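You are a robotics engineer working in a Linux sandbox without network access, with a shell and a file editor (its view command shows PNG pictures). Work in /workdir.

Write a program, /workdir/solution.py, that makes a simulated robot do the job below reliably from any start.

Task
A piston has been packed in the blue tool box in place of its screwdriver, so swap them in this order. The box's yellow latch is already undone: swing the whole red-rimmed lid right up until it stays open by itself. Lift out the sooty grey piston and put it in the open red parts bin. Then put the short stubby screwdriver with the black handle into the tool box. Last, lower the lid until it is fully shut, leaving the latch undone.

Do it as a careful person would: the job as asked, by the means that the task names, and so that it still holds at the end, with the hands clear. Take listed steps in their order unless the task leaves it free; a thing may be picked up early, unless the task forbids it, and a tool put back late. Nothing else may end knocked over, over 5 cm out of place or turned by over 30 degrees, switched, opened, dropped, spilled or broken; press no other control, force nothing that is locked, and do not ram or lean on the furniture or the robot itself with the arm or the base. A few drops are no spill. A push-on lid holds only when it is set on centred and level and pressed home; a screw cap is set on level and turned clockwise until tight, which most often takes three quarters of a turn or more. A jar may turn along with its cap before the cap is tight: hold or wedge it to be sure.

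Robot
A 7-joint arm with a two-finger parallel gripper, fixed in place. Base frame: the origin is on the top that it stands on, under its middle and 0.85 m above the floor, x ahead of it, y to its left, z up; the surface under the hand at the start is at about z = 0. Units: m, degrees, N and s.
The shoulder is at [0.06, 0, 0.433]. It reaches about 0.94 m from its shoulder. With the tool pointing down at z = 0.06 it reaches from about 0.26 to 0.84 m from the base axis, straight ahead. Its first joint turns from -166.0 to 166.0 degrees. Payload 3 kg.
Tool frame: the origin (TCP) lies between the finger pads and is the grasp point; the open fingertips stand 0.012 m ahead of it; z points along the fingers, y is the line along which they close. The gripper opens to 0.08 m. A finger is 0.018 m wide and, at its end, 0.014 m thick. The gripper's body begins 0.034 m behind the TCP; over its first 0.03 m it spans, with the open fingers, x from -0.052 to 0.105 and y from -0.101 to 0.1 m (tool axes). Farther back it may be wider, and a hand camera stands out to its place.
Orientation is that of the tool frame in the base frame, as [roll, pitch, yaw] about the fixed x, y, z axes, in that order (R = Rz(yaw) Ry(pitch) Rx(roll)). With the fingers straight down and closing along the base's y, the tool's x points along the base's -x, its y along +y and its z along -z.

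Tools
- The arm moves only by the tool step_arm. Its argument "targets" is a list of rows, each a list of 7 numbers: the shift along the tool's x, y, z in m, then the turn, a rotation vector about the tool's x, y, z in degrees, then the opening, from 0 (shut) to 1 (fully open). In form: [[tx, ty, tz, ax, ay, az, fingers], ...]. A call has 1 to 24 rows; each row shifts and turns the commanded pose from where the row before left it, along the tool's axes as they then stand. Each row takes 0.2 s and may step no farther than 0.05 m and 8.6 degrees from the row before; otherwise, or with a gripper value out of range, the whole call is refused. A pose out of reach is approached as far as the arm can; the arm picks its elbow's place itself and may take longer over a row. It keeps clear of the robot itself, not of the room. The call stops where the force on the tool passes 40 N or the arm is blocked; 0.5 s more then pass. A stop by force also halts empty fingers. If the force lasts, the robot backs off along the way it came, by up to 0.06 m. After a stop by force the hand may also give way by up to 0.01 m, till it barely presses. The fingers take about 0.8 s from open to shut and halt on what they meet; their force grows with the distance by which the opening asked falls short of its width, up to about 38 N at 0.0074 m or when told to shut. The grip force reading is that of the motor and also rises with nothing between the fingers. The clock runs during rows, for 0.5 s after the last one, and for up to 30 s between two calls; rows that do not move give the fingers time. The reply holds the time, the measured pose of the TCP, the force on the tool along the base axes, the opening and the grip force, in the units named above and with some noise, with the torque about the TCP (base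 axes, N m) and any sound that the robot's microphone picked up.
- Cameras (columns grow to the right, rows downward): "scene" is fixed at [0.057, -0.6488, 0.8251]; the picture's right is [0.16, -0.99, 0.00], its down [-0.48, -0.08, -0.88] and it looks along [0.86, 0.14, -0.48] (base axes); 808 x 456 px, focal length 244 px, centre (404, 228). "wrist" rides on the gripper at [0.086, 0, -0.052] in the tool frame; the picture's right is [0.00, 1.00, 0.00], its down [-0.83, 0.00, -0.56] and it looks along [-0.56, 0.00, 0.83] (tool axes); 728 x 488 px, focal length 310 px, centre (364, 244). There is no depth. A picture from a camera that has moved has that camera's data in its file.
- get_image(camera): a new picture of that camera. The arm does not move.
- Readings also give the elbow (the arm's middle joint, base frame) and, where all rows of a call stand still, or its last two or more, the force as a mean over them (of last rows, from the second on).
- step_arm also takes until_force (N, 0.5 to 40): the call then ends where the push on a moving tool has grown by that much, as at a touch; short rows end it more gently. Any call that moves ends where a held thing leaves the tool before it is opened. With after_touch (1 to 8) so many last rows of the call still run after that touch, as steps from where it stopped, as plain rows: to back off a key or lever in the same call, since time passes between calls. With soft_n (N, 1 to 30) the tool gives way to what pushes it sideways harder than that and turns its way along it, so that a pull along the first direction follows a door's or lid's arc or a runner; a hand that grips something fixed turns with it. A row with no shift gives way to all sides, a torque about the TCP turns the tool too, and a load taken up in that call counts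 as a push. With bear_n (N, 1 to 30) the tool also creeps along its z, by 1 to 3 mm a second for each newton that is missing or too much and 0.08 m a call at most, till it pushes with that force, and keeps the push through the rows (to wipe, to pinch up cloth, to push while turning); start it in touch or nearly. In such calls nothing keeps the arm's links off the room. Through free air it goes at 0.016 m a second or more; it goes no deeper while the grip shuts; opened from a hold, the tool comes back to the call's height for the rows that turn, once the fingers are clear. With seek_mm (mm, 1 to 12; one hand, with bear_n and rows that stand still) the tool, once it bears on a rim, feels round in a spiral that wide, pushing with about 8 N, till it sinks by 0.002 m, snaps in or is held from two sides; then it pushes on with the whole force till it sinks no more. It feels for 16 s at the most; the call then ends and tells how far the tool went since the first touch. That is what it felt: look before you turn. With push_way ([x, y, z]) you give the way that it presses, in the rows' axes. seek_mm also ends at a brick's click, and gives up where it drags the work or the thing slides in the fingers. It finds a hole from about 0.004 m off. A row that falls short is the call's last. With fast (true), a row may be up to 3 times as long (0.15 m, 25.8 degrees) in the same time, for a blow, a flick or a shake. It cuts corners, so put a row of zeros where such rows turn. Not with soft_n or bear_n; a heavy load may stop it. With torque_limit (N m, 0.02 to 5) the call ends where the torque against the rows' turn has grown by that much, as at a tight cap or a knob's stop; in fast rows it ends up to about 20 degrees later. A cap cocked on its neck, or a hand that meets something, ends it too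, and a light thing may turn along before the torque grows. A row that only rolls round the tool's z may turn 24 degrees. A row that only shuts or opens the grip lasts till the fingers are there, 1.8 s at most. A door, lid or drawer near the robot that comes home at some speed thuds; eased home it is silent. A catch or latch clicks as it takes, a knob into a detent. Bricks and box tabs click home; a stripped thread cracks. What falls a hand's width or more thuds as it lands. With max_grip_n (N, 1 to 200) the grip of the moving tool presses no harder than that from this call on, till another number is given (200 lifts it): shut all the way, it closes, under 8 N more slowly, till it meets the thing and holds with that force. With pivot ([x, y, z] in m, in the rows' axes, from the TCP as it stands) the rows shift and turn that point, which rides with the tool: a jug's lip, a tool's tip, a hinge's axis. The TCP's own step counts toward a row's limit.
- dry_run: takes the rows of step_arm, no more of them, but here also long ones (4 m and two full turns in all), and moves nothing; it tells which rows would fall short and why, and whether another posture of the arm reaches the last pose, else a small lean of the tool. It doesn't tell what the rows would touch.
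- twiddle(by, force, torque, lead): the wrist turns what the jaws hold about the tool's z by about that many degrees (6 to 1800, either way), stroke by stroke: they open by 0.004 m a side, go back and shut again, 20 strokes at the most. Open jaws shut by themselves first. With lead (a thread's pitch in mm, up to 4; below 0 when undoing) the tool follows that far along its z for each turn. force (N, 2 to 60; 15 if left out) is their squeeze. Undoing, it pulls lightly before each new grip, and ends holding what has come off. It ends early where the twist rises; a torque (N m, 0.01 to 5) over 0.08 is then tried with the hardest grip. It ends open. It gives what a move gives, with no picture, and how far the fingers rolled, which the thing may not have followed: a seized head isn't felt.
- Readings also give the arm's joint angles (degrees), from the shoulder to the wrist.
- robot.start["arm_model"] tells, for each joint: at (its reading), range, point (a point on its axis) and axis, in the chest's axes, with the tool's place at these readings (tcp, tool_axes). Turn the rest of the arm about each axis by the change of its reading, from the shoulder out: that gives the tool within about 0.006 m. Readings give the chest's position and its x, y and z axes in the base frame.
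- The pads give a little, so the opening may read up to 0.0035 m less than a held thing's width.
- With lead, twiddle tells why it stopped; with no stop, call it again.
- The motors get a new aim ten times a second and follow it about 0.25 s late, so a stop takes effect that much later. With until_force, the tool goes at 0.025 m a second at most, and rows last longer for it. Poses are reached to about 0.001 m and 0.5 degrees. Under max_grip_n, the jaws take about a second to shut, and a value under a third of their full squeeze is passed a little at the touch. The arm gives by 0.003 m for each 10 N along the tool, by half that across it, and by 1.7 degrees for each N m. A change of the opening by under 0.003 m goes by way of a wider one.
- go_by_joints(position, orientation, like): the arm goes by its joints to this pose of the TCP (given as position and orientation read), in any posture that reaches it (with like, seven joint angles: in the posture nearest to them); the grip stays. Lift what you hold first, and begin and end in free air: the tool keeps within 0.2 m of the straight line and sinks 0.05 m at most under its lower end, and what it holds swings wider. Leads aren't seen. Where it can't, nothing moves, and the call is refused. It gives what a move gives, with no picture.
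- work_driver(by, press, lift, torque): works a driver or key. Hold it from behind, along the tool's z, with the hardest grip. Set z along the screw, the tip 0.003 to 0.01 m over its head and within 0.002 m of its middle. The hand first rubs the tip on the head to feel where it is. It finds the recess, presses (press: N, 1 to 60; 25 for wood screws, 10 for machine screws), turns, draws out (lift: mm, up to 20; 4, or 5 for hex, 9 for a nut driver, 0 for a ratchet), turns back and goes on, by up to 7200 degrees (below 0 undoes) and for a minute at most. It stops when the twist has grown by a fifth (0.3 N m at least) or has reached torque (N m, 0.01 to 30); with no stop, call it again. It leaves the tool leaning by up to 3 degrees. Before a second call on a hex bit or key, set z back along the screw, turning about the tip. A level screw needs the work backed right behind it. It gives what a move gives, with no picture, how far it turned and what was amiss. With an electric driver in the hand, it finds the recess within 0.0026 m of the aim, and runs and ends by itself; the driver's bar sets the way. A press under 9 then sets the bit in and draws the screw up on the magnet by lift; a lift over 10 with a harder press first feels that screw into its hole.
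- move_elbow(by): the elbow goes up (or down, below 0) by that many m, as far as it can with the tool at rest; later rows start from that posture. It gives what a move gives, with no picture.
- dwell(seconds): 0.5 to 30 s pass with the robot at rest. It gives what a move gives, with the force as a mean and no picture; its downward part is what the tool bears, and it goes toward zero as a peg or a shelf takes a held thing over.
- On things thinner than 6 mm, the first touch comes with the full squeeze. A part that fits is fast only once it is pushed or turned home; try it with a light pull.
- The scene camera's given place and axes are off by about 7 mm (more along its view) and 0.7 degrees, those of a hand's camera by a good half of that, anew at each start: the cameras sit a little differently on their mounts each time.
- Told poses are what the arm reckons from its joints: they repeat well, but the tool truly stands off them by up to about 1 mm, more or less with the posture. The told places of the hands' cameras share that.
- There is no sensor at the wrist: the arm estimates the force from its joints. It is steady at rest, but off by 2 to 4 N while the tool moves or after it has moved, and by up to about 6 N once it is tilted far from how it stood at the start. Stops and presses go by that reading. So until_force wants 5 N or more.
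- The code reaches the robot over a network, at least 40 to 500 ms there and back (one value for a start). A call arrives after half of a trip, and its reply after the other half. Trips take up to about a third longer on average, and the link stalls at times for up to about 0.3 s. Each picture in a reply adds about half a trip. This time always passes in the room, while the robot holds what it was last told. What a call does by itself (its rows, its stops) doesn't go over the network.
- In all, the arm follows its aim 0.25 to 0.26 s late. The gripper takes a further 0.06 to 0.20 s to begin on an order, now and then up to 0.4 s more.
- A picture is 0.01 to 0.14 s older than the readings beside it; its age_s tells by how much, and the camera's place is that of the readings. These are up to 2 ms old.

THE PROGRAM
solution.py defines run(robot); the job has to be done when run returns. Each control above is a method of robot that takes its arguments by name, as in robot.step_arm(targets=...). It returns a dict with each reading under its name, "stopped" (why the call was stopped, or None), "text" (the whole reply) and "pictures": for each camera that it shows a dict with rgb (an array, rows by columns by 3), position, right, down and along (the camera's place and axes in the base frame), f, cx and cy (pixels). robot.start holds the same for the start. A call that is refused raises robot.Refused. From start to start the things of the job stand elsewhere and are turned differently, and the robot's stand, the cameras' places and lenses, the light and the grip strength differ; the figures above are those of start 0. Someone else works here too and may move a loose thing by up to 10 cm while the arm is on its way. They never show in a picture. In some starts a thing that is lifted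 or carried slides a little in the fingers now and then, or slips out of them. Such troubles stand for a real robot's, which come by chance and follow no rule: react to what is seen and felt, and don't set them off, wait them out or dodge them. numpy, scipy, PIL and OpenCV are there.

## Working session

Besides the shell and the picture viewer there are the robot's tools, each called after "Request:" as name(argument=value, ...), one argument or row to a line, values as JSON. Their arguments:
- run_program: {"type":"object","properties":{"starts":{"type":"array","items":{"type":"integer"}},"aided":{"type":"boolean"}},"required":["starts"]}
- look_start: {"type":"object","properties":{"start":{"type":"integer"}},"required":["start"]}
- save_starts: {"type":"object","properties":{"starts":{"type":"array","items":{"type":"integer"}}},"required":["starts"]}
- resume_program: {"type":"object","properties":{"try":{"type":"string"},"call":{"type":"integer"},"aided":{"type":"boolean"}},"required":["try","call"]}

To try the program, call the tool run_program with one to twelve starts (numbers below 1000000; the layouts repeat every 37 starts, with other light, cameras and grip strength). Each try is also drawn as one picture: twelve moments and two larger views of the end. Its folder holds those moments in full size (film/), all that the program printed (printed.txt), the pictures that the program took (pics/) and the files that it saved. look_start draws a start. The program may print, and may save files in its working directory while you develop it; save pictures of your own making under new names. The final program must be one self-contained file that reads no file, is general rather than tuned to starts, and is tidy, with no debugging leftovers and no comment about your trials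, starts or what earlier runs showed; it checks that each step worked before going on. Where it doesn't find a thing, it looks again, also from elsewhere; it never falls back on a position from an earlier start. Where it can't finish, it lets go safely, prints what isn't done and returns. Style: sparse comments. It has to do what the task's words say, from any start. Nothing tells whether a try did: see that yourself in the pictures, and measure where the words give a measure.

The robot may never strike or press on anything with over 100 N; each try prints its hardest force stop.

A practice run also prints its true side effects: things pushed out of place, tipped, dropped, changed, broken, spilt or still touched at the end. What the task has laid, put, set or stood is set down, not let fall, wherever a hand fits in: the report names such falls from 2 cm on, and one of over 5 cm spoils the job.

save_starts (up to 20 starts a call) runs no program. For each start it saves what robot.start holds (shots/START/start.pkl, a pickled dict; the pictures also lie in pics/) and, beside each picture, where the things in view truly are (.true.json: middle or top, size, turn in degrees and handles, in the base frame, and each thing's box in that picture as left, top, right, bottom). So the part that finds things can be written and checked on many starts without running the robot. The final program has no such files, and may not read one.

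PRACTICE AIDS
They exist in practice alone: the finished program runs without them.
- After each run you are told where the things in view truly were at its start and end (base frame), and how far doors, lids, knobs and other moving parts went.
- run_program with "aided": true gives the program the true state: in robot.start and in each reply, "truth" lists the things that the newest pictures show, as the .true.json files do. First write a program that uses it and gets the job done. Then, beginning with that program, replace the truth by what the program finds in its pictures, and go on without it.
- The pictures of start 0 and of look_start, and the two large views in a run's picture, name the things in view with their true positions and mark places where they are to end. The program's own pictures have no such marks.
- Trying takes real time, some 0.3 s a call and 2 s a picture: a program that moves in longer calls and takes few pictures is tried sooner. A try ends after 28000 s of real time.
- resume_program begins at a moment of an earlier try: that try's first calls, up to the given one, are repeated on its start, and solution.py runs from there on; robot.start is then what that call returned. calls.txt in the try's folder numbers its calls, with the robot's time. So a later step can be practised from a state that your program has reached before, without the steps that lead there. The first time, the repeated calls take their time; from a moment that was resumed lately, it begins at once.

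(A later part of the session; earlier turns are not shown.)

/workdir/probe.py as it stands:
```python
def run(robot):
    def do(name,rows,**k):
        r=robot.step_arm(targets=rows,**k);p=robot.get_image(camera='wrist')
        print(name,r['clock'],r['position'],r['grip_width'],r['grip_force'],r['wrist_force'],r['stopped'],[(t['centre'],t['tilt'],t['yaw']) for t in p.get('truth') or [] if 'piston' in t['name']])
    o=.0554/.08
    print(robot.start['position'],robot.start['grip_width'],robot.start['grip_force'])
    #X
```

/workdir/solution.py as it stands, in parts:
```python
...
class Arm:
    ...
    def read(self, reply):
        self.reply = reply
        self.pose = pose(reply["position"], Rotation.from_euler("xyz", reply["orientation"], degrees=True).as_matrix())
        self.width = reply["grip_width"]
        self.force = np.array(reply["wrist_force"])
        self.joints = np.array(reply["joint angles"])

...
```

```bash
cd /workdir && cat src/e_plan.py && cat src/a2_shapes.py && ls runs 2>/dev/null | tail -5; ls | head -80
```

```text
# ---------------------------------------------------------------- room for the arm

def edge_points(half):
    ends = corners(-half, half)
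    return np.vstack([np.linspace(a, b, int(norm(b - a) / 0.009) + 2)
                      for a, b in itertools.combinations(ends, 2) if (a != b).sum() == 1])


class Blocks:
    """A union of cuboids, each given as (frame, one corner, the opposite corner)."""

    def __init__(self, blocks):
        frames = np.array([T @ pose(np.add(a, b) / 2) for T, a, b in blocks])
        halves = np.array([np.abs(np.subtract(a, b)) / 2 for _, a, b in blocks])
        self.corners = np.vstack([apply(T, corners(-half, half)) for T, half in zip(frames, halves)])
        self.edges = np.vstack([apply(T, edge_points(half)) for T, half in zip(frames, halves)])
        self.to_local = inv(frames)[:, :3].swapaxes(0, 1).reshape(-1, 4).astype(np.float32)
        self.halves = halves.T[..., None].astype(np.float32)

    def gap(self, points):
        local = self.to_local[:, :3] @ points.reshape(-1, 3).T.astype(np.float32) + self.to_local[:, 3:]
        out = np.abs(local).reshape(*self.halves.shape[:2], -1) - self.halves
        gaps = np.sqrt((np.maximum(out, 0) ** 2).sum(0)) + np.minimum(out.max(0), 0)
        return gaps.min(0).reshape(points.shape[:-1])


@functools.lru_cache(None)
def hand_blocks(opening):
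    level = np.eye(4)
    fingers = [(flat(0, 0, yaw) @ pose(opening / 2 * Y), *part) for yaw in (0, 180) for part in FINGER_PARTS]
    return Blocks(fingers + [
        (level, (-0.023, -0.102, -0.055), (0.023, 0.102, -0.034)),
        (level, (-0.027, -0.102, -0.075), (0.027, 0.102, -0.055)),
        (level, (-0.032, -0.102, -0.105), (0.032, 0.102, -0.075)),
        (level, (-0.03, -0.092, -0.14), (0.03, 0.0, -0.105)),
        (level, (-0.053, -0.017, -0.083), (-0.02, 0.017, -0.047)),
        (level, (-0.042, -0.06, -0.105), (-0.02, 0.06, -0.055)),
        (level, (-0.036, -0.095, -0.105), (-0.02, 0.095, -0.055)),
        (level, (0.03, -0.007, -0.15), (0.1, 0.007, -0.09)),
        (pose((0.093, 0, -0.068), turn(-34 * Y)), (-0.0135, -0.0135, -0.0135), (0.0135, 0.0135, 0.0135)),
        (pose((0.053, 0, -0.079), turn(-23.5 * Y)), (-0.03, -0.007, -0.013), (0.03, 0.007, 0.0))])


def fingertips(poses, opening):
    return apply(poses, [(0, side * (opening / 2 + 0.006), 0.012) for side in (1, -1)]).swapaxes(0, 1)


def box_blocks(box, lid_angle):
    lid = lid_frame(box, lid_angle)
    walls = [(box @ flat(0, 0.004, yaw) @ pose((0, out, BOX_RIM), turn(-6 * X)), (-long, -0.006, -BOX_RIM), (long, 0, 0))
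             for yaw, out, long in ((0, 0.067, 0.121), (90, 0.121, 0.067), (180, 0.067, 0.121), (270, 0.121, 0.067))]
    return walls + [(lid, (-0.126, -0.08, 0.086), (0.126, 0.073, 0.135)), (lid, (-0.05, -0.121, 0.092), (0.008, -0.066, 0.113))]


def bin_blocks(T):
    w, n, h = BIN_SIZE
    blocks = [(T, (-w, -n, 0), (w, 0.004 - n, BIN_FRONT)), (T, (-w, n - 0.004, 0), (w, n, h)),
              (T, (-w, 0.102, 0), (w, n, 0.112))]
    for side in (1, -1):
        blocks += [(T, (side * w, -n, 0), (side * (w - 0.004), n, h)), (T, (side * w, -n, 0), (side * 0.062, 0.004 - n, h))]
    return blocks


def inset(T, hollow, points):
    """How far inside the walls of the box or bin the points lie."""
    local = apply(inv(T), points)[..., :2]
    return np.minimum(local - hollow[0], hollow[1] - local).min(-1)


# Balls round the wrist and forearm: offsets along the wrist's axis and the forearm, and the radius.
WRIST_BALLS = np.array([(0, 0, 0.056), (0.04, 0, 0.054), (0.08, 0, 0.053), (0.088, -0.05, 0.04), (0.08, -0.11, 0.04),
                        (0.03, -0.07, 0.05), (0.02, -0.14, 0.055), (0.05, -0.18, 0.05), (0, -0.22, 0.06)])
FLANGE_BALLS = np.array([(-0.125, 0.048), (-0.16, 0.048), (-0.2, 0.048), (-0.25, 0.05)])
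HEADROOM = 0.605  # a shelf hangs over the bench
BALL_RADII = np.concatenate([WRIST_BALLS[:, 2], FLANGE_BALLS[:, 1]])


class Clutter:
    """How high unknown things may stand: space is free where bare bench was seen through it."""
    CELL, HALF = 0.01, 0.7

    def __init__(self, middle):
        self.grid = level_grid(middle, self.HALF, self.CELL, 0.0)
        self.heights = np.full(self.grid.shape[:2], HEADROOM, np.float32)

    def carve(self, view, bare):
        bare = cv2.erode(cv2.morphologyEx(bare * view.clear, cv2.MORPH_CLOSE, disc(2)), disc(3))
        for z in np.arange(0, 0.26, 0.02):
            free = view.sample(bare, self.grid + z * Z) > 0.9
            self.heights[free] = np.minimum(self.heights[free], z)

    def height(self, point):
        return lookup(self.heights, self.pixels(point[None]))[0]

    def depth(self, area):
        return cv2.distanceTransform(np.uint8(area), cv2.DIST_L2, 5) * self.CELL

    def pixels(self, points):
        return (points - self.grid[0, 0])[..., :2] / self.CELL


class Room:
    """The obstacles at one moment, and what it costs to put the tool among them."""

    def __init__(self, box, lid_angle, parts_bin, clutter, places):
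        self.box, self.bin, self.clutter = box, parts_bin, clutter
        self.solid = Blocks(box_blocks(box, lid_angle) + bin_blocks(parts_bin))
        self.loose = np.vstack([apply(T, thing.points) for thing, T in places.items()] + [-Z])
        self.edges = self.solid.edges[self.solid.edges[:, 2] > 0.02]
        known = self.inset(clutter.grid) > -0.025
        for T in places.values():
            known |= norm(clutter.grid - at(T)) < 0.05
        self.heights = clutter.heights * ~known * (apply(inv(box), clutter.grid)[..., 1] > -0.1)
        self.open_bench = clutter.depth(cv2.morphologyEx(np.uint8(known | (clutter.heights == 0)), cv2.MORPH_CLOSE, disc(2)))

    def without_things(self):
        room = copy.copy(self)
        room.loose = self.loose[-1:]
        return room

    def inset(self, points):
        return np.maximum(inset(self.box, BOX_HOLLOW, points), inset(self.bin, BIN_HOLLOW, points))

    def floor(self, points):
        return FLOOR * (self.inset(points) > 0)

    def wall_between(self, a, b):
        return self.solid.gap(np.linspace(a, b, 24)).min(0) < 0.001

    def check(self, poses, swivel, opening, held=None):
        """For each pose: the posture, the gaps left at several parts, and how far it dips into unseen space."""
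        posture, hand = Posture(poses, swivel), hand_blocks(round(opening, 3))
        balls = np.hstack([
            posture.wrist[:, None] + WRIST_BALLS[:, :2] @ np.stack([posture.wrist_axis, posture.forearm], 1),
            apply(poses, np.outer(FLANGE_BALLS[:, 0], Z))])
        tips = apply(poses, hand.corners)
        gaps = [self.solid.gap(tips).min(1), (self.solid.gap(balls) - BALL_RADII).min(1) - 0.008,
                2 * (tips[..., 2].min(1) - self.floor(at(poses))) + 0.001,
                10 * (HEADROOM - (balls[..., 2] + BALL_RADII)[:, [0, 2, -1]].max(1))]
        for points in (self.edges, self.loose):
            local = apply(inv(poses), points)
            near = (np.abs(local - (0.028, 0, -0.064)) < (0.115, 0.135, 0.11)).all(-1)
            gap = np.full(near.shape, 0.03)
            if near.any():
                gap[near] = hand.gap(local[near])
            gaps.append(gap.min(1))
        if held is not None:
            load = apply(poses, held[::3])
            gaps.append(self.solid.gap(load).min(1) + 0.002)
            tips = np.hstack([tips, load])
        lowest = np.hstack([tips, balls - np.outer(BALL_RADII, Z)])
        dip = ramp(lookup(self.heights, self.clutter.pixels(lowest)) - lowest[..., 2], 0, 0.03)
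        return posture, np.stack(gaps, 1), (dip * (0.1 + np.exp(-lowest[..., 2] / 0.1))).sum(1)

    def cost(self, poses, swivel, opening, held=None, margin=0.008):
        """A price for each pose, and a fault that is above zero where the pose is not possible."""
        posture, gaps, dip = self.check(poses, swivel, opening, held)
        price = 4 * (ramp(gaps, margin, 0) ** 2).sum(1) + ramp(posture.ease, 1, 0) ** 2 + 0.3 * dip
        return np.array([price, np.maximum(0, -posture.ease) + np.maximum(0, 0.002 - gaps).sum(1) / 0.004])

    def visit_cost(self, poses, swivel, opening, held=None):
        """The price and fault of going down to each pose and coming away again."""
        way = [poses] + [hover(poses, rise) for rise in (0, 0.035, 0.075, HOVER)]
        price, fault = self.cost(np.vstack(way), np.tile(swivel, len(way)), opening, held).reshape(2, len(way), -1).max(1)
        return price + 0.15 * (swivel != 0) + (swivel / 60) ** 2, fault + np.maximum(0, -Posture(way[-1]).ease)


# ---------------------------------------------------------------- choosing poses

HOVER, LOOKOUT_HEIGHT = 0.12, 0.304
RANDOM = np.random.default_rng(0)
Plan = collections.namedtuple("Plan", "pose swivel opening price")


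def hover(T, rise=HOVER):
    """The pose drawn back along the fingers and then raised."""
    return shifted(T @ pose(-0.018 * Z), rise * Z)


def search(cost, poses, opening, reach):
    """Improves each pose at random, with the elbow's swivel, and keeps the best; None if none is possible."""
    poses, swivels = np.repeat(poses, 3, 0), np.tile([0.0, 25.0, -25.0], len(poses))
    price, fault = cost(poses, swivels)
    best = np.argsort(price + 15 * fault)[:14]
    poses, swivels = poses[best], swivels[best]
    for scale in np.geomspace(1, 0.06, 24):
        tries = max(24, 160 // len(poses))
        steps = scale * RANDOM.normal(size=(len(poses) * tries, 7))
        steps *= (RANDOM.random(steps.shape) < 0.6) * RANDOM.uniform(0.3, 1.3, (len(steps), 1))
        steps[::tries] = 0
        poses, swivels = np.repeat(poses, tries, 0), np.repeat(swivels, tries) + 30 * steps[:, 6]
        poses = pose(at(poses) + reach * steps[:, :3], poses[:, :3, :3] @ turn(12 * steps[:, 3:6]))
        swivels = np.clip(swivels, -55, 55) * (np.abs(swivels) > 6)
        price, fault = cost(poses, swivels)
        total = price + 15 * fault + 2 * (fault > 0) / scale
        best = total.reshape(-1, tries).argmin(1) + np.arange(0, len(total), tries)
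        best = best[total[best].argsort()][:max(2, int(0.8 * len(best)))]
        poses, swivels = poses[best], swivels[best]
    LOG('  search', price[best[0]], fault[best[0]], swivels[0], *at(poses[0]), yaw_and_lean(poses[0])[0], *yaw_and_lean(poses[0])[1][:2])
    return None if fault[best[0]] > 0.05 else Plan(poses[0], swivels[0], opening, price[best[0]])


def cheapest(plans, enough):
    best = None
    for plan in plans:
        if plan and (best is None or plan.price < best.price):
            best = plan
        if best and best.price < enough:
            break
    return best


def slant(sine):
    return np.degrees(np.arcsin(np.clip(sine, -1, 1)))


def excess(value, low, high):
    return np.abs(value - np.clip(value, low, high))


def seeds(room, places, yaws):
    """Poses at these places, leant as far as the reach or the box's end walls ask."""
    found = []
    for place, yaw in itertools.product(places, yaws):
        out = (place - SHOULDER) * [1, 1, 0]
        lean = np.clip(400 * (norm(out) - 0.3 * place[2] - 0.76), 0, 32) * unit(out)
        if inset(room.box, BOX_HOLLOW, place) > 0:
            lean = 200 * (place - at(room.box))
        found.append(pose(place, hand_axes(yaw, np.cross(lean, Z))))
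    return np.array(found)


def on_shaft(along):
    return along > 0.035


def plan_grip(room, thing, place, span, opening):
    """A grip across the thing; `span` is the least, best and greatest place along its axis."""
    upright, (low, along, high) = stands(place), span
    play = (0.003, 0.012 if opening == FULL_OPENING else 0.004, 0.004)
    shortfall = 0.003 if on_shaft(along) else 0.007

    def cost(poses, swivel):
        local = inv(poses) @ place
        axis = local[:, :3, 0]
        slide = -dot(at(local), axis)
        off = at(local) + slide[:, None] * axis
        askew, pitch = slant(axis[:, 1]), slant(axis[:, 0] if upright else axis[:, 2])
        if thing is PISTON and not upright:
            # Its flat ends can be gripped well off the axis.
            off[np.abs(askew) > 65, ::2] *= 0.35
            askew = 0.7 * ((askew + 45) % 90 - 45)
        price, fault = room.visit_cost(poses, swivel, opening)
        price += ((off / play) ** 2).sum(1) + ((slide - along) / 0.005) ** 2 + (askew / 12) ** 2 + (pitch / 15) ** 2
        # The screwdriver only fits into the box with its tip away from the hand camera.
        price += 2.0 * (thing is DRIVER) * (axis[:, 0] > 0)
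        fault += (excess(slide, low, high) + excess(norm(off[:, ::2]), 0, shortfall)) / 0.003 + excess(askew, -32, 32) / 10
        return price, fault + 9 * room.wall_between(*fingertips(poses, opening))

    yaw = heading(room.box[:3, 0] if upright else place[:3, 0])
    yaws = yaw + (np.arange(0, 360, 30) if upright else np.add.outer(range(0, 360, 90), [-20, 0, 0, 20]).ravel())
    return search(cost, seeds(room, [apply(place, along * X) + 0.002 * Z], yaws), opening, 0.007)


def easier_shifts(room, thing, place):
    """Short, free ways over the floor to where the thing is gripped more easily, the best first."""
    shifts = level_grid((0, 0), 0.09, 0.01, 0.0).reshape(-1, 3)
    path = at(place) + shifts[:, None] * np.linspace(0, 1, 12)[:, None]
    bench = lookup(room.open_bench, room.clutter.pixels(path))
    free = (room.solid.gap(path[:, 2:]).min(1) > 0.008) & (bench.min(1) >= min(0.05, bench[0, 0]))
    yaws = heading(room.box[:3, 0] if thing is PISTON else place[:3, 0]) + np.arange(0, 360, 45 if thing is PISTON else 180)
    grips = pose((at(place) + 0.004 * Z + shifts)[:, None], hand_axes(yaws)).reshape(-1, 4, 4)
    price, fault = room.cost(grips, 20, 0.06, margin=0.012)
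    price = (price + 15 * fault).reshape(len(shifts), -1).min(1) + norm(shifts) / 0.05
    now = price[norm(shifts).argmin()]
    price[~free | (norm(shifts) < 0.015)] = np.inf
    limit = max(0.8 * now, price.min() + 2)
    while price.min() < limit:
        shift = shifts[price.argmin()]
        price[unit(shifts) @ unit(shift) > 0.85] = np.inf
        yield shift


def plan_rake(room, thing, place, shift):
    """A pose with one open fingertip behind the thing, or else just over it, to draw it along."""
    way, body = unit(shift), thing.parts[0] @ place[:3, :3].T
    back, top = (-body @ way).max() + 0.012, body[:, 2].max()
    ends = [corners((-0.009, side * 0.04, 0.012), (0.009, side * 0.054, 0.012)) for side in (1, -1)]

    def cost(poses, swivel):
        tips = np.array([apply(poses, end) for end in ends]) - at(place)
        lowest = (tips * softmax(-tips[..., 2:] / 0.003, axis=2)).sum(2)
        tip = lowest[norm(lowest + back * way).argmin(0), np.arange(len(poses))]
        behind, aside = -tip @ way, tip @ np.cross(Z, way)
        price, fault = room.visit_cost(poses, swivel, FULL_OPENING)
        price += ((behind - back) / 0.008) ** 2 + (tip[:, 2] / 0.01) ** 2 + (aside / 0.004) ** 2
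        fault += (excess(behind, -0.002, 1) + excess(tip[:, 2], -1, top + 0.009) + excess(aside, -0.012, 0.012)) / 0.003
        fault += room.without_things().cost(shifted(poses, 0.02 * way - 0.003 * Z), swivel, FULL_OPENING)[1]
        return price, fault + 9 * room.wall_between(at(place), at(place) + tip)

    starts = seeds(room, [at(place) - back * way / 2 + top * Z], heading(room.box[:3, 0]) + np.arange(0, 360, 15))
    return search(cost, np.vstack([starts @ pose((0, side, -0.012)) for side in (-0.046, 0.046)]), FULL_OPENING, 0.007)


def settled(hold, thing):
    """The thing's pose in the hand once the closing fingers have centred and squared it."""
    axis = hold[:3, 0]
    square = np.sign(axis[1]) * Y if thing is PISTON and abs(axis[1]) > 0.7 else unit(axis * [1, 0, 1])
    slide = -at(hold) @ axis
    twist = turn(unit(np.cross(axis, square)) * slant(norm(np.cross(axis, square))))
    return pose((at(hold) + slide * (axis - square)) * [1, 0, 1], twist @ hold[:3, :3])


def fall(thing, places, floor):
    """How far the thing would sink if it were let go at these places."""
    return apply(places, [0 * X, thing.middle])[..., 2].max(-1) - floor - thing.rests[0][0][2, 3]


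def plan_release(room, thing, hold, opening, starts, wish):
    """A pose that sets the held thing down gently; `wish` gives the price and fault of where it ends."""
    held = apply(hold, thing.points)

    def cost(poses, swivel):
        floor = room.floor(at(poses))
        gap = apply(poses, held)[..., 2].min(1) - floor
        drop = fall(thing, poses @ hold, floor)
        price, fault = np.add(room.visit_cost(poses, swivel, opening, held), wish(poses @ hold))
        return (price + (np.abs(gap) + drop) / 0.012 + 4 * ramp(drop, 0.012, 0.02),
                fault + excess(gap, -0.001, 1) / 0.003 + excess(drop, -1, 0.046) / 0.01)

    return search(cost, starts, opening, 0.014)


def plan_way(room, sweep, swivels, opening, held):
    """The straight sweep, raised and bent no more than needed; a load stays over open bench."""
    def raised(poses, height):
        return shifted(poses, np.outer(np.maximum(0, height - poses[..., 2, 3]), Z))

    heights = np.arange(0.05, 0.32, 0.025)
    ends = sum(np.maximum.accumulate(room.cost(raised(end, heights), swivel, opening, held)[1])
               for end, swivel in zip(sweep[[0, -1]], swivels))
    aside = np.outer(np.sin(np.linspace(0, np.pi, len(sweep))), np.cross(Z, at(sweep[-1]) - at(sweep[0])))
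    best = np.inf, None
    for (height, end_fault), bend in itertools.product(zip(heights, ends), (0, -0.15, 0.15, -0.3, 0.3, -0.5, 0.5)):
        way = raised(shifted(sweep, bend * aside), height)
        price, fault = room.cost(way, 0, opening, held, margin=0.028)
        if held is not None:
            price += 1.5 * ramp(lookup(room.open_bench, room.clutter.pixels(at(way))), 0.09, 0.0)
        total = price.max() + price.mean() + 15 * (fault.sum() + end_fault) + way[:, 2, 3].mean() / 0.1 + abs(bend)
        if total < best[0]:
            best = total, way
    LOG('  way', best[0], best[1][:, 2, 3].max())
    return best[1]


def plan_lookout(room, now, point):
    """A pose that puts the hand camera as nearly over the point as reach and obstacles allow."""
    spins, short = np.array(list(itertools.product(range(-180, 180, 15), (0, 0.05, 0.1)))).T
    axes = hand_axes(yaw_and_lean(now)[0] + spins) @ turn(np.outer(21 - 120 * short, Y))
    out = (point - axes @ HAND_CAMERA + short[:, None] * axes[..., 0] - SHOULDER) * [1, 1, 0]
    reach = np.clip(norm(out), 0.3, 0.76 + 0.2 * dot(axes[..., 2], unit(out)))
    poses = pose(SHOULDER * [1, 1, 0] + unit(out) * reach[:, None] + LOOKOUT_HEIGHT * Z, axes)
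    price, fault = room.cost(poses, 0, FULL_OPENING, margin=0.035)
    return poses[np.argmin(price + 99 * fault + (np.abs(norm(out) - reach) + short) / 0.05 + np.abs(spins) / 90)]


# ---------------------------------------------------------------- shapes of the things, in m

def corners(low, high):
    return np.array(list(itertools.product(*zip(low, high))), float)


def revolve(*profile):
    """Points on rings, given as (x, radius), round the x axis."""
    angles = np.linspace(0, 2 * np.pi, 20, endpoint=False)
    return np.array([(x, r * np.cos(a), r * np.sin(a)) for x, r in profile for a in angles])


HAND_CAMERA = np.array([0.086, 0, -0.052])
FINGER_PARTS = [((-0.01, -0.001, -0.009), (0.01, 0.015, 0.012)), ((-0.011, 0.008, -0.018), (0.011, 0.022, -0.008)),
                ((-0.012, 0.012, -0.037), (0.012, 0.027, -0.017))]

# The box's y points from the latch to the hinge, the bin's from its low front to its back.
FLOOR, BOX_RIM, LID_OPEN, LATCH_WIDTH = 0.004, 0.088, 100.0, 0.05
HINGE = pose((0, 0.073, 0.089))
BOX_HULL = np.vstack([corners((-0.1205, -0.063, 0.07), (0.1205, 0.071, BOX_RIM)),
                      corners((-0.11, -0.052, 0), (0.11, 0.06, 0.07))])
LID_SLAB = (-0.122, -0.068, 0.089), (0.122, 0.073, 0.125)
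BIN_SIZE, BIN_FRONT = (0.075, 0.1175, 0.125), 0.065
BOX_HOLLOW, BIN_HOLLOW = ((-0.115, -0.058), (0.115, 0.065)), ((-0.071, -0.113), (0.071, 0.113))


def lid_frame(box, angle):
    return box @ HINGE @ pose(axes=turn(-angle * X)) @ inv(HINGE)


class Thing:
    """A grey thing that is round about its x axis; its origin is where it is gripped."""

    def __init__(self, name, sure_score, profiles, rests):
        self.name, self.sure_score, self.rests = name, sure_score, rests
        self.parts = [revolve(*profile) for profile in profiles]
        self.points = np.vstack(self.parts)
        self.middle = (self.points.min(0) + self.points.max(0)) / 2
        self.radius, self.width = norm(self.points).max(), np.ptp(self.points[:, 1])

    def edges(self, view, T):
        return [edge for part in self.parts for edge in silhouette(view, T, part)]

    def covers(self, rest, x, y, margin):
        if stands(rest):
            return np.hypot(x, y) < self.points[:, 1].max() + margin
        spans = [(part.min(0) - margin, part.max(0) + margin) for part in self.parts]
        return np.any([within(x, y, low[0], high[0], low[1], high[1]) for low, high in spans], 0)


def stands(T):
    return abs(T[2, 0]) > 0.7


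PISTON = Thing("piston", 0.8, [[(-0.0235, 0.02), (0, 0.02), (0.0235, 0.02)]],
               [(pose(0.0235 * Z, turn(-90 * Y)), [0]), (pose(0.02 * Z), np.arange(0, 180, 15))])
DRIVER = Thing("screwdriver", 0.71,
               [[(-0.0215, 0.008), (-0.018, 0.0135), (-0.012, 0.0165), (0.004, 0.0165), (0.024, 0.014), (0.029, 0.012)],
                [(x, 0.003) for x in np.linspace(0.029, 0.068, 6)] + [(0.073, 0.001)]],
               [(pose(0.0165 * Z), np.arange(0, 360, 10))])


026_start147
026_start148
026_start160
027_start115
028_start115
base.py
crop.py
cropp.py
data.py
dev_tail.py
drop_tail.py
ed.py
endst.py
handv.py
held.py
lib.py
mk.sh
mkfinal.py
mklib.sh
mkres.py
mont.py
mounts.pkl
pics
pk.py
probe.py
rec.pkl
runs
sh.py
shots
sm.py
solution.py
src
src_bak1
start0
t_arm.py
t_b3.py
t_b4.py
t_bin.py
t_bin2.py
t_cal.py
t_cov.py
t_cov2.py
t_find.py
t_ik.py
t_inbin.py
t_inbin2.py
t_mean.py
t_mn.py
t_plan.py
t_rake.py
t_rec.py
t_ref.py
t_sd.py
t_start.py
t_w.py
t_way.py
tab.py
v
```

```bash
cd /workdir && cat runs/028_start115/printed.txt; ls runs/028_start115 runs/028_start115/pics | head -40; tail -20 runs/026_start115/calls.txt; sed -n 75,95p runs/026_start115/calls.txt
```

```text
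[0.78, 0.1305, 0.0448] 0.0396 44.0
open 291.1 [0.78, 0.1307, 0.044] 0.0554 0.0 [0.2, 1.4, 1.6] None []
wait 296.8 [0.78, 0.1307, 0.0441] 0.0554 0.0 [-0.1, 1.0, 0.8] None []
up 298.9 [0.7893, 0.1293, 0.0848] 0.0554 0.0 [0.0, 2.2, -0.6] None [([0.786, 0.137, 0.079], 13, -76.0)]
wait 304.7 [0.7897, 0.1298, 0.0854] 0.0554 0.0 [0.0, 2.0, -0.4] None [([0.786, 0.137, 0.079], 13, -76.0)]
wait 310.4 [0.7897, 0.1298, 0.0854] 0.0554 0.1 [0.1, 2.1, -0.6] None [([0.786, 0.137, 0.079], 13, -76.0)]
wide 312.5 [0.7897, 0.1298, 0.0854] 0.0794 0.0 [0.2, 1.9, 0.3] None []
runs/028_start115:
calls.txt
film
film.png
pics
printed.txt
solution.py

runs/028_start115/pics:
113_wrist.json
113_wrist.png
115_wrist.json
115_wrist.png
117_wrist.json
117_wrist.png
120_wrist.json
120_wrist.png
122_wrist.json
122_wrist.png
124_wrist.json
124_wrist.png
193 545.0 s step_arm
194 547.1 s step_arm
195 548.4 s go_by_joints
196 549.8 s go_by_joints
197 551.4 s step_arm
198 554.1 s step_arm
199 554.2 s get_image
200 556.7 s step_arm
201 556.9 s get_image
202 560.5 s step_arm
203 561.4 s step_arm
204 562.7 s go_by_joints
205 565.4 s step_arm
206 568.6 s step_arm
207 574.1 s step_arm
208 579.4 s step_arm
209 580.8 s step_arm
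210 582.3 s step_arm
211 585.2 s step_arm
212 585.4 s get_image
75 255.8 s step_arm
76 257.8 s step_arm
77 259.9 s step_arm
78 272.4 s step_arm
79 273.7 s go_by_joints
80 274.9 s go_by_joints
81 276.1 s step_arm
82 279.2 s step_arm
83 280.5 s step_arm
84 281.6 s go_by_joints
85 281.7 s get_image
86 287.4 s step_arm
87 289.8 s step_arm
88 291.1 s step_arm
89 293.1 s step_arm
90 295.2 s step_arm
91 296.3 s step_arm
92 299.6 s step_arm
93 299.9 s get_image
94 302.6 s step_arm
95 302.8 s get_image
```

```bash
cd /workdir && python -c "
from PIL import Image
import glob
fs=sorted(glob.glob('runs/028_start115/pics/*.png'))
ims=[Image.open(f).convert('RGB') for f in fs]
W,H=ims[0].size
m=Image.new('RGB',(W*2,H*2))
for i,k in enumerate([0,2,4,5]): m.paste(ims[k],((i%2)*W,(i//2)*H))
m.save('v/m1.png')
"
```

```text
(no output)
```

View /workdir/v/m1.png

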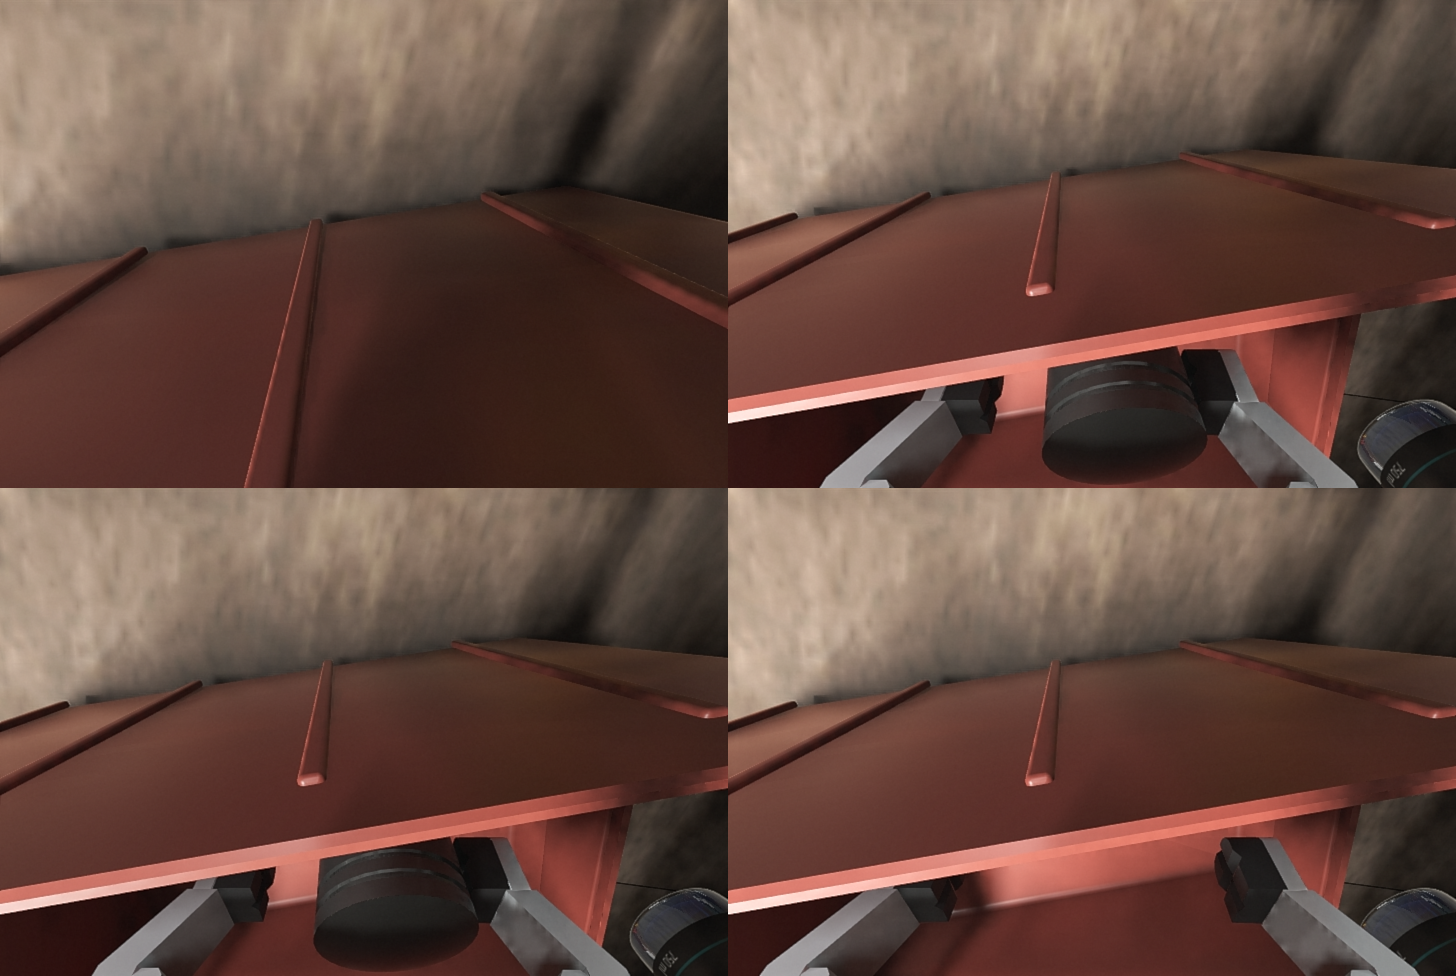

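```bash
cd /workdir && python - <<'E'
s=open('probe.py').read().replace('#X','''do('wide',[[0,0,0,0,0,0,1]]*2)
    do('up',[[0,0,-.007,0,0,0,1]]*6)
    do('up',[[0,0,-.02,0,0,0,1]]*3)''')
open('solution.py','w').write(s)
E
```

```text
(no output)
```

Request:
resume_program(
  try="026_start115",
  call=87,
  aided=true,
)

```text
start 115: the program ran to its end; ended at 295 s after 6 calls; force stops 0; side effects: piston is still touched; piston does not stay where it was left; picture: runs/029_start115/film.png
truly, at the start (base frame, m): tool box lid middle [0.55, 0.004, 0.096], turned to -0.0 degrees (shut 0.0, open 100.0); stubby screwdriver middle [0.869, -0.099, 0.017], turned 150.0 degrees; degreaser bottle trigger middle [0.241, 0.29, 0.18], turned to -0.0 degrees (shut 0.0, open 20.0); lid middle [0.59, 0.51, 0.216], turned 10.0 degrees; measuring jug middle [0.47, 0.3, 0.073], turned 20.0 degrees; degreaser bottle middle [0.27, 0.3, 0.112], turned 20.0 degrees; bottom right small-parts cabinet drawer middle [0.196, 0.545, 0.449], slid to 0.0 (shut 0.0, open 0.125); third right small-parts cabinet drawer middle [0.196, 0.545, 0.522], slid to 0.0 (shut 0.0, open 0.125); motor oil bottle middle [0.59, 0.51, 0.112], turned 10.0 degrees; kitchen scale tare button middle [0.405, 0.404, 0.019], slid to -0.0 (shut 0.0, open 0.002); new air filter middle [0.45, 0.15, 0.027], turned 4.0 degrees; clear organiser cover middle [0.551, 0.004, 0.118], turned to -0.0 degrees (shut 0.0, open 85.0); second right small-parts cabinet drawer middle [0.196, 0.545, 0.595], slid to 0.0 (shut 0.0, open 0.125); new spark plug middle [0.28, 0.16, 0.044], turned 0.0 degrees; open grease tin middle [0.59, 0.16, 0.018], turned 0.0 degrees; kitchen scale middle [0.35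, 0.49, 0.009], turned 0.0 degrees
truly, at the end (base frame, m): tool box lid middle [0.551, 0.093, 0.156], turned to 100.0 degrees (shut 0.0, open 100.0); sooty piston middle [0.796, 0.146, 0.138], turned -76.0 degrees; parts bin top [0.82, 0.119, 0.004], turned -158.0 degrees; stubby screwdriver middle [0.869, -0.099, 0.017], turned 150.0 degrees; parts bin middle [0.82, 0.119, 0.063], turned -158.0 degrees; right red clip middle [0.625, 0.113, 0.222], turned to -0.0 degrees (shut 0.0, open 80.0); left red clip middle [0.575, 0.113, 0.222], turned to -0.0 degrees (shut 0.0, open 80.0); open grease tin middle [0.59, 0.16, 0.018], turned 0.0 degrees; clear organiser cover middle [0.552, 0.115, 0.152], turned to 0.4 degrees (shut 0.0, open 85.0); yellow latch middle [0.53, 0.116, 0.25], turned to 80.0 degrees (shut 0.0, open 80.0); cleaner bottle middle [0.88, 0.41, 0.122], turned 10.0 degrees; blue tool box middle [0.55, 0.002, 0.044], turned 0.0 degrees; lid middle [0.88, 0.41, 0.236], turned 10.0 degrees; new air filter middle [0.45, 0.15, 0.027], turned 4.0 degrees; measuring jug middle [0.47, 0.3, 0.073], turned 20.0 degrees; tread plate middle [1.125, 0.356, 0.117], turned 0.0 degrees
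truly, parts that move: tool box lid turns from 0 (shut) to 100 (open) degrees: -0 at the start, -0 to 100 on the way, 100 at the end; degreaser bottle trigger turns from 0 (shut) to 20 (open) degrees: -0 at the start, -0 to -0 on the way, -0 at the end; bottom right small-parts cabinet drawer slides from 0 (shut) to 125 (open) mm: 0 at the start, 0 to 0 on the way, 0 at the end; third right small-parts cabinet drawer slides from 0 (shut) to 125 (open) mm: 0 at the start, 0 to 0 on the way, 0 at the end; kitchen scale tare button slides from 0 (shut) to 2 (open) mm: -0 at the start, -0 to -0 on the way, -0 at the end; clear organiser cover turns from 0 (shut) to 85 (open) degrees: -0 at the start, -0 to 0.4 on the way, 0.4 at the end; second right small-parts cabinet drawer slides from 0 (shut) to 125 (open) mm: 0 at the start, 0 to 0 on the way, 0 at the end; right red clip turns from 0 (shut) to 80 (open) degrees: -0 at the start, -0 to -0 on the way, -0 at the end
[0.78, 0.1305, 0.0448] 0.0396 44.0
wide 291.3 [0.7799, 0.1307, 0.044] 0.0794 0.0 [0.3, 1.3, 1.6] None []
up 293.4 [0.7899, 0.1296, 0.0859] 0.0794 0.0 [1.2, 1.0, -1.6] None [([0.783, 0.148, 0.08], 13, -76.0)]
up 294.9 [0.8029, 0.1276, 0.1423] 0.0794 0.1 [0.8, 1.4, -1.6] None [([0.796, 0.146, 0.138], 13, -76.0)]
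```

```bash
cd /workdir && python - <<'E'
s=open('probe.py').read().replace('#X','''do('open',[[0,0,0,0,0,0,o]]*2)
    do('press',[[0,0,.001,0,0,0,o]]*8,until_force=8)
    do('up',[[0,0,-.007,0,0,0,o]]*7)
    do('up',[[0,0,-.02,0,0,0,o]]*3)''')
open('solution.py','w').write(s)
E
```

```text
(no output)
```

Request:
resume_program(
  try="026_start115",
  call=87,
  aided=true,
)

```text
start 115: the program ran to its end; ended at 298 s after 8 calls; force stops 0; side effects: sooty piston was let fall 5 cm into its place; picture: runs/030_start115/film.png
truly, at the start (base frame, m): tool box lid middle [0.55, 0.004, 0.096], turned to -0.0 degrees (shut 0.0, open 100.0); stubby screwdriver middle [0.869, -0.099, 0.017], turned 150.0 degrees; degreaser bottle trigger middle [0.241, 0.29, 0.18], turned to -0.0 degrees (shut 0.0, open 20.0); lid middle [0.59, 0.51, 0.216], turned 10.0 degrees; measuring jug middle [0.47, 0.3, 0.073], turned 20.0 degrees; degreaser bottle middle [0.27, 0.3, 0.112], turned 20.0 degrees; bottom right small-parts cabinet drawer middle [0.196, 0.545, 0.449], slid to 0.0 (shut 0.0, open 0.125); third right small-parts cabinet drawer middle [0.196, 0.545, 0.522], slid to 0.0 (shut 0.0, open 0.125); motor oil bottle middle [0.59, 0.51, 0.112], turned 10.0 degrees; kitchen scale tare button middle [0.405, 0.404, 0.019], slid to -0.0 (shut 0.0, open 0.002); new air filter middle [0.45, 0.15, 0.027], turned 4.0 degrees; clear organiser cover middle [0.551, 0.004, 0.118], turned to -0.0 degrees (shut 0.0, open 85.0); second right small-parts cabinet drawer middle [0.196, 0.545, 0.595], slid to 0.0 (shut 0.0, open 0.125); new spark plug middle [0.28, 0.16, 0.044], turned 0.0 degrees; open grease tin middle [0.59, 0.16, 0.018], turned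 0.0 degrees; kitchen scale middle [0.35, 0.49, 0.009], turned 0.0 degrees
truly, at the end (base frame, m): tool box lid middle [0.551, 0.093, 0.156], turned to 100.0 degrees (shut 0.0, open 100.0); sooty piston middle [0.779, 0.139, 0.028], turned -78.0 degrees; parts bin top [0.82, 0.119, 0.004], turned -158.0 degrees; stubby screwdriver middle [0.869, -0.099, 0.017], turned 150.0 degrees; parts bin middle [0.82, 0.119, 0.063], turned -158.0 degrees; right red clip middle [0.625, 0.113, 0.222], turned to -0.0 degrees (shut 0.0, open 80.0); left red clip middle [0.575, 0.113, 0.222], turned to -0.0 degrees (shut 0.0, open 80.0); open grease tin middle [0.59, 0.16, 0.018], turned 0.0 degrees; clear organiser cover middle [0.552, 0.115, 0.152], turned to 0.4 degrees (shut 0.0, open 85.0); yellow latch middle [0.53, 0.116, 0.25], turned to 80.0 degrees (shut 0.0, open 80.0); cleaner bottle middle [0.88, 0.41, 0.122], turned 10.0 degrees; blue tool box middle [0.55, 0.002, 0.044], turned 0.0 degrees; lid middle [0.88, 0.41, 0.236], turned 10.0 degrees; new air filter middle [0.45, 0.15, 0.027], turned 4.0 degrees; measuring jug middle [0.47, 0.3, 0.073], turned 20.0 degrees; tread plate middle [1.125, 0.356, 0.117], turned 0.0 degrees
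truly, parts that move: tool box lid turns from 0 (shut) to 100 (open) degrees: -0 at the start, -0 to 100 on the way, 100 at the end; degreaser bottle trigger turns from 0 (shut) to 20 (open) degrees: -0 at the start, -0 to -0 on the way, -0 at the end; bottom right small-parts cabinet drawer slides from 0 (shut) to 125 (open) mm: 0 at the start, 0 to 0 on the way, 0 at the end; third right small-parts cabinet drawer slides from 0 (shut) to 125 (open) mm: 0 at the start, 0 to 0 on the way, 0 at the end; kitchen scale tare button slides from 0 (shut) to 2 (open) mm: -0 at the start, -0 to -0 on the way, -0 at the end; clear organiser cover turns from 0 (shut) to 85 (open) degrees: -0 at the start, -0 to 0.4 on the way, 0.4 at the end; second right small-parts cabinet drawer slides from 0 (shut) to 125 (open) mm: 0 at the start, 0 to 0 on the way, 0 at the end; right red clip turns from 0 (shut) to 80 (open) degrees: -0 at the start, -0 to -0 on the way, -0 at the end
[0.78, 0.1305, 0.0448] 0.0396 44.0
open 291.1 [0.78, 0.1307, 0.044] 0.0554 0.0 [0.2, 1.4, 1.6] None []
press 293.6 [0.7782, 0.1314, 0.0374] 0.0557 0.2 [1.4, 1.0, 1.2] None []
up 295.9 [0.7896, 0.1295, 0.0844] 0.0554 0.1 [0.8, 1.1, -1.8] None [([0.786, 0.137, 0.077], 12, -76.0)]
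up 297.8 [0.8029, 0.1273, 0.1416] 0.0554 0.0 [0.0, 1.2, -0.6] None [([0.779, 0.139, 0.028], 0, -78.0)]
```

```bash
cd /workdir && python - <<'E'
s=open('probe.py').read().replace('#X','''do('press',[[0,0,.001,0,0,0,0]]*14,until_force=8)
    do('open',[[0,0,0,0,0,0,o]]*2)
    do('up',[[0,0,-.007,0,0,0,o]]*7)
    do('up',[[0,0,-.02,0,0,0,o]]*3)''')
open('solution.py','w').write(s)
E
```

```text
(no output)
```

Request:
resume_program(
  try="026_start115",
  call=87,
  aided=true,
)

```text
start 115: the program ran to its end; ended at 299 s after 8 calls; force stops 0; side effects: piston is still touched; piston does not stay where it was left; picture: runs/031_start115/film.png
truly, at the start (base frame, m): tool box lid middle [0.55, 0.004, 0.096], turned to -0.0 degrees (shut 0.0, open 100.0); stubby screwdriver middle [0.869, -0.099, 0.017], turned 150.0 degrees; degreaser bottle trigger middle [0.241, 0.29, 0.18], turned to -0.0 degrees (shut 0.0, open 20.0); lid middle [0.59, 0.51, 0.216], turned 10.0 degrees; measuring jug middle [0.47, 0.3, 0.073], turned 20.0 degrees; degreaser bottle middle [0.27, 0.3, 0.112], turned 20.0 degrees; bottom right small-parts cabinet drawer middle [0.196, 0.545, 0.449], slid to 0.0 (shut 0.0, open 0.125); third right small-parts cabinet drawer middle [0.196, 0.545, 0.522], slid to 0.0 (shut 0.0, open 0.125); motor oil bottle middle [0.59, 0.51, 0.112], turned 10.0 degrees; kitchen scale tare button middle [0.405, 0.404, 0.019], slid to -0.0 (shut 0.0, open 0.002); new air filter middle [0.45, 0.15, 0.027], turned 4.0 degrees; clear organiser cover middle [0.551, 0.004, 0.118], turned to -0.0 degrees (shut 0.0, open 85.0); second right small-parts cabinet drawer middle [0.196, 0.545, 0.595], slid to 0.0 (shut 0.0, open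 0.125); new spark plug middle [0.28, 0.16, 0.044], turned 0.0 degrees; open grease tin middle [0.59, 0.16, 0.018], turned 0.0 degrees; kitchen scale middle [0.35, 0.49, 0.009], turned 0.0 degrees
truly, at the end (base frame, m): tool box lid middle [0.551, 0.093, 0.156], turned to 100.0 degrees (shut 0.0, open 100.0); sooty piston middle [0.799, 0.135, 0.138], turned -76.0 degrees; parts bin top [0.82, 0.119, 0.004], turned -158.0 degrees; stubby screwdriver middle [0.869, -0.099, 0.017], turned 150.0 degrees; parts bin middle [0.82, 0.119, 0.063], turned -158.0 degrees; right red clip middle [0.625, 0.113, 0.222], turned to -0.0 degrees (shut 0.0, open 80.0); left red clip middle [0.575, 0.113, 0.222], turned to -0.0 degrees (shut 0.0, open 80.0); open grease tin middle [0.59, 0.16, 0.018], turned 0.0 degrees; clear organiser cover middle [0.552, 0.115, 0.152], turned to 0.4 degrees (shut 0.0, open 85.0); yellow latch middle [0.53, 0.116, 0.25], turned to 80.0 degrees (shut 0.0, open 80.0); cleaner bottle middle [0.88, 0.41, 0.122], turned 10.0 degrees; blue tool box middle [0.55, 0.002, 0.044], turned 0.0 degrees; lid middle [0.88, 0.41, 0.236], turned 10.0 degrees; new air filter middle [0.45, 0.15, 0.027], turned 4.0 degrees; measuring jug middle [0.47, 0.3, 0.073], turned 20.0 degrees; tread plate middle [1.125, 0.356, 0.117], turned 0.0 degrees
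truly, parts that move: tool box lid turns from 0 (shut) to 100 (open) degrees: -0 at the start, -0 to 100 on the way, 100 at the end; degreaser bottle trigger turns from 0 (shut) to 20 (open) degrees: -0 at the start, -0 to -0 on the way, -0 at the end; bottom right small-parts cabinet drawer slides from 0 (shut) to 125 (open) mm: 0 at the start, 0 to 0 on the way, 0 at the end; third right small-parts cabinet drawer slides from 0 (shut) to 125 (open) mm: 0 at the start, 0 to 0 on the way, 0 at the end; kitchen scale tare button slides from 0 (shut) to 2 (open) mm: -0 at the start, -0 to -0 on the way, -0 at the end; clear organiser cover turns from 0 (shut) to 85 (open) degrees: -0 at the start, -0 to 0.4 on the way, 0.4 at the end; second right small-parts cabinet drawer slides from 0 (shut) to 125 (open) mm: 0 at the start, 0 to 0 on the way, 0 at the end; right red clip turns from 0 (shut) to 80 (open) degrees: -0 at the start, -0 to -0 on the way, -0 at the end
[0.78, 0.1305, 0.0448] 0.0396 44.0
press 292.8 [0.7791, 0.1314, 0.0393] 0.0396 43.9 [0.1, 0.3, 0.7] stopped in row 11: the force on the tool changed by as much as was asked; the commanded pose now lies on the row's line, as far along as the tool got []
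open 294.3 [0.778, 0.1311, 0.0388] 0.0554 0.0 [1.0, 0.2, -0.6] None []
up 296.6 [0.7896, 0.129, 0.0867] 0.0554 0.1 [-0.1, 1.5, -0.7] None [([0.786, 0.136, 0.08], 12, -76.0)]
up 298.3 [0.8035, 0.1273, 0.1442] 0.0554 0.0 [0.1, 1.9, -0.1] None [([0.799, 0.135, 0.138], 13, -76.0)]
```

```bash
cd /workdir && grep -v search runs/026_start115/log.txt | awk '$1>150 && $1<310' | cut -c1-170; sed -n 50,76p runs/026_start115/calls.txt | tr '\n' ';'; python - <<'E'
s=open('probe.py').read().replace('#X','''do('open',[[0,0,0,0,0,0,o]]*2)
    do('press',[[0,0,.001,0,0,0,o]]*18,until_force=8)
    do('up',[[0,0,-.007,0,0,0,o]]*8)
    do('up',[[0,0,-.02,0,0,0,o]]*3)''')
open('solution.py','w').write(s)
E
```

```text
176 ELBOWFLIP
176 look 16 0.6694 -0.0254 0.2093 85.1
176   grey piston 0.6215 -0.0196 0.0275 4.2 0.86 | 0.6262 -0.0153 0.0240 155.7 0.71 |
176 pick piston 0.0098 0.0034 0.0035 81.0 0.6215 -0.0196 0.0275 4.2
176   way 60.0 0.2093
176 ELBOWFLIP
176 ELBOWFLIP
202 elbow -0.0000 -0.0783
202 look 17 0.6520 -0.0707 0.2033 6.7
202   grey piston 0.6215 -0.0194 0.0275 4.5 0.77 | 0.6273 -0.0211 0.0240 88.5 0.72 |
202 pick piston 0.0000 0.0003 0.0000 0.0000 0.6215 -0.0194 0.0275 4.5
212 lowered 0.0002 -0.0000 -0.0004 -0.2000 0.8000 1.4
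212 RAKE 9.2 -0.0700 0.0100
214 STOP clock: 213.7
222   way 2.0 0.3040
225 look 18 0.6815 -0.0087 0.3049 6.7
225   grey piston 0.5414 -0.0101 0.0275 -33.3 0.92 | 0.5423 -0.0141 0.0240 140.7 0.75 | 0.8823 0.0467 0.0275 33.3 0.31 |
225   way 3.0 0.3040
228 look 19 0.6020 -0.0003 0.3045 6.7
228   grey piston 0.5411 -0.0100 0.0275 0.9000 0.97 | 0.5400 -0.0084 0.0240 123.3 0.71 |
228   way 2.4 0.3040
246 elbow 9.2 9.3
246 look 20 0.5433 -0.0103 0.1743 89.6
246   grey piston 0.5418 -0.0094 0.0275 4.2 0.90 | 0.5403 -0.0103 0.0240 89.7 0.81 |
246 pick piston 0.0008 0.0006 0.0000 0.0000 0.5418 -0.0094 0.0275 4.2
256 lowered -0.0001 0.0007 -0.0006 0.0000 0.2000 0.4000
258 gripped 0.0396 0.0004 0.0000 0.0096 0.0053 0.0000 -1.0000 0.5000 1.0 2.7
260   way 2.6 0.2250
274 elbow 0.0000 4.3
275 elbow 0.0000 0.4484
282 elbow 0.0000 -1.2
282 look 21 0.7842 0.1309 0.1827 15.0
282 put 0.7637 -0.0003 0.0002 0.0000 0.0533
290 lowered 0.0000 -0.0008 -0.0003 -0.3000 1.4 -0.2000
293   way 2.3 0.3040
300 look 22 0.7748 0.1908 0.3033 89.7
300   grey piston 0.7485 0.1780 0.0275 0.9000 0.94 | 0.7470 0.1825 0.0240 104.7 0.72 | 0.4611 0.1608 0.0235 -4.5 0.44 |
300   way 3.0 0.3040
303 look 23 0.7484 0.2391 0.3040 89.5
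303   grey piston 0.7487 0.1770 0.0275 18.3 0.93 | 0.7466 0.1816 0.0240 -71.7 0.69 | 0.7801 0.2495 0.0200 -135.3 0.36 |
303   way 2.3 0.3040
50 149.0 s go_by_joints;51 149.2 s get_image;52 170.3 s step_arm;53 174.7 s step_arm;54 176.0 s step_arm;55 176.2 s get_image;56 200.4 s step_arm;57 202.1 s go_by_joints;58 202.3 s get_image;59 203.7 s step_arm;60 209.2 s step_arm;61 211.7 s step_arm;62 213.7 s step_arm;63 214.7 s step_arm;64 219.6 s step_arm;65 222.1 s step_arm;66 225.0 s step_arm;67 225.1 s get_image;68 227.5 s step_arm;69 227.7 s get_image;70 244.7 s step_arm;71 246.1 s go_by_joints;72 246.3 s get_image;73 247.9 s step_arm;74 253.4 s step_arm;75 255.8 s step_arm;76 257.8 s step_arm;
```

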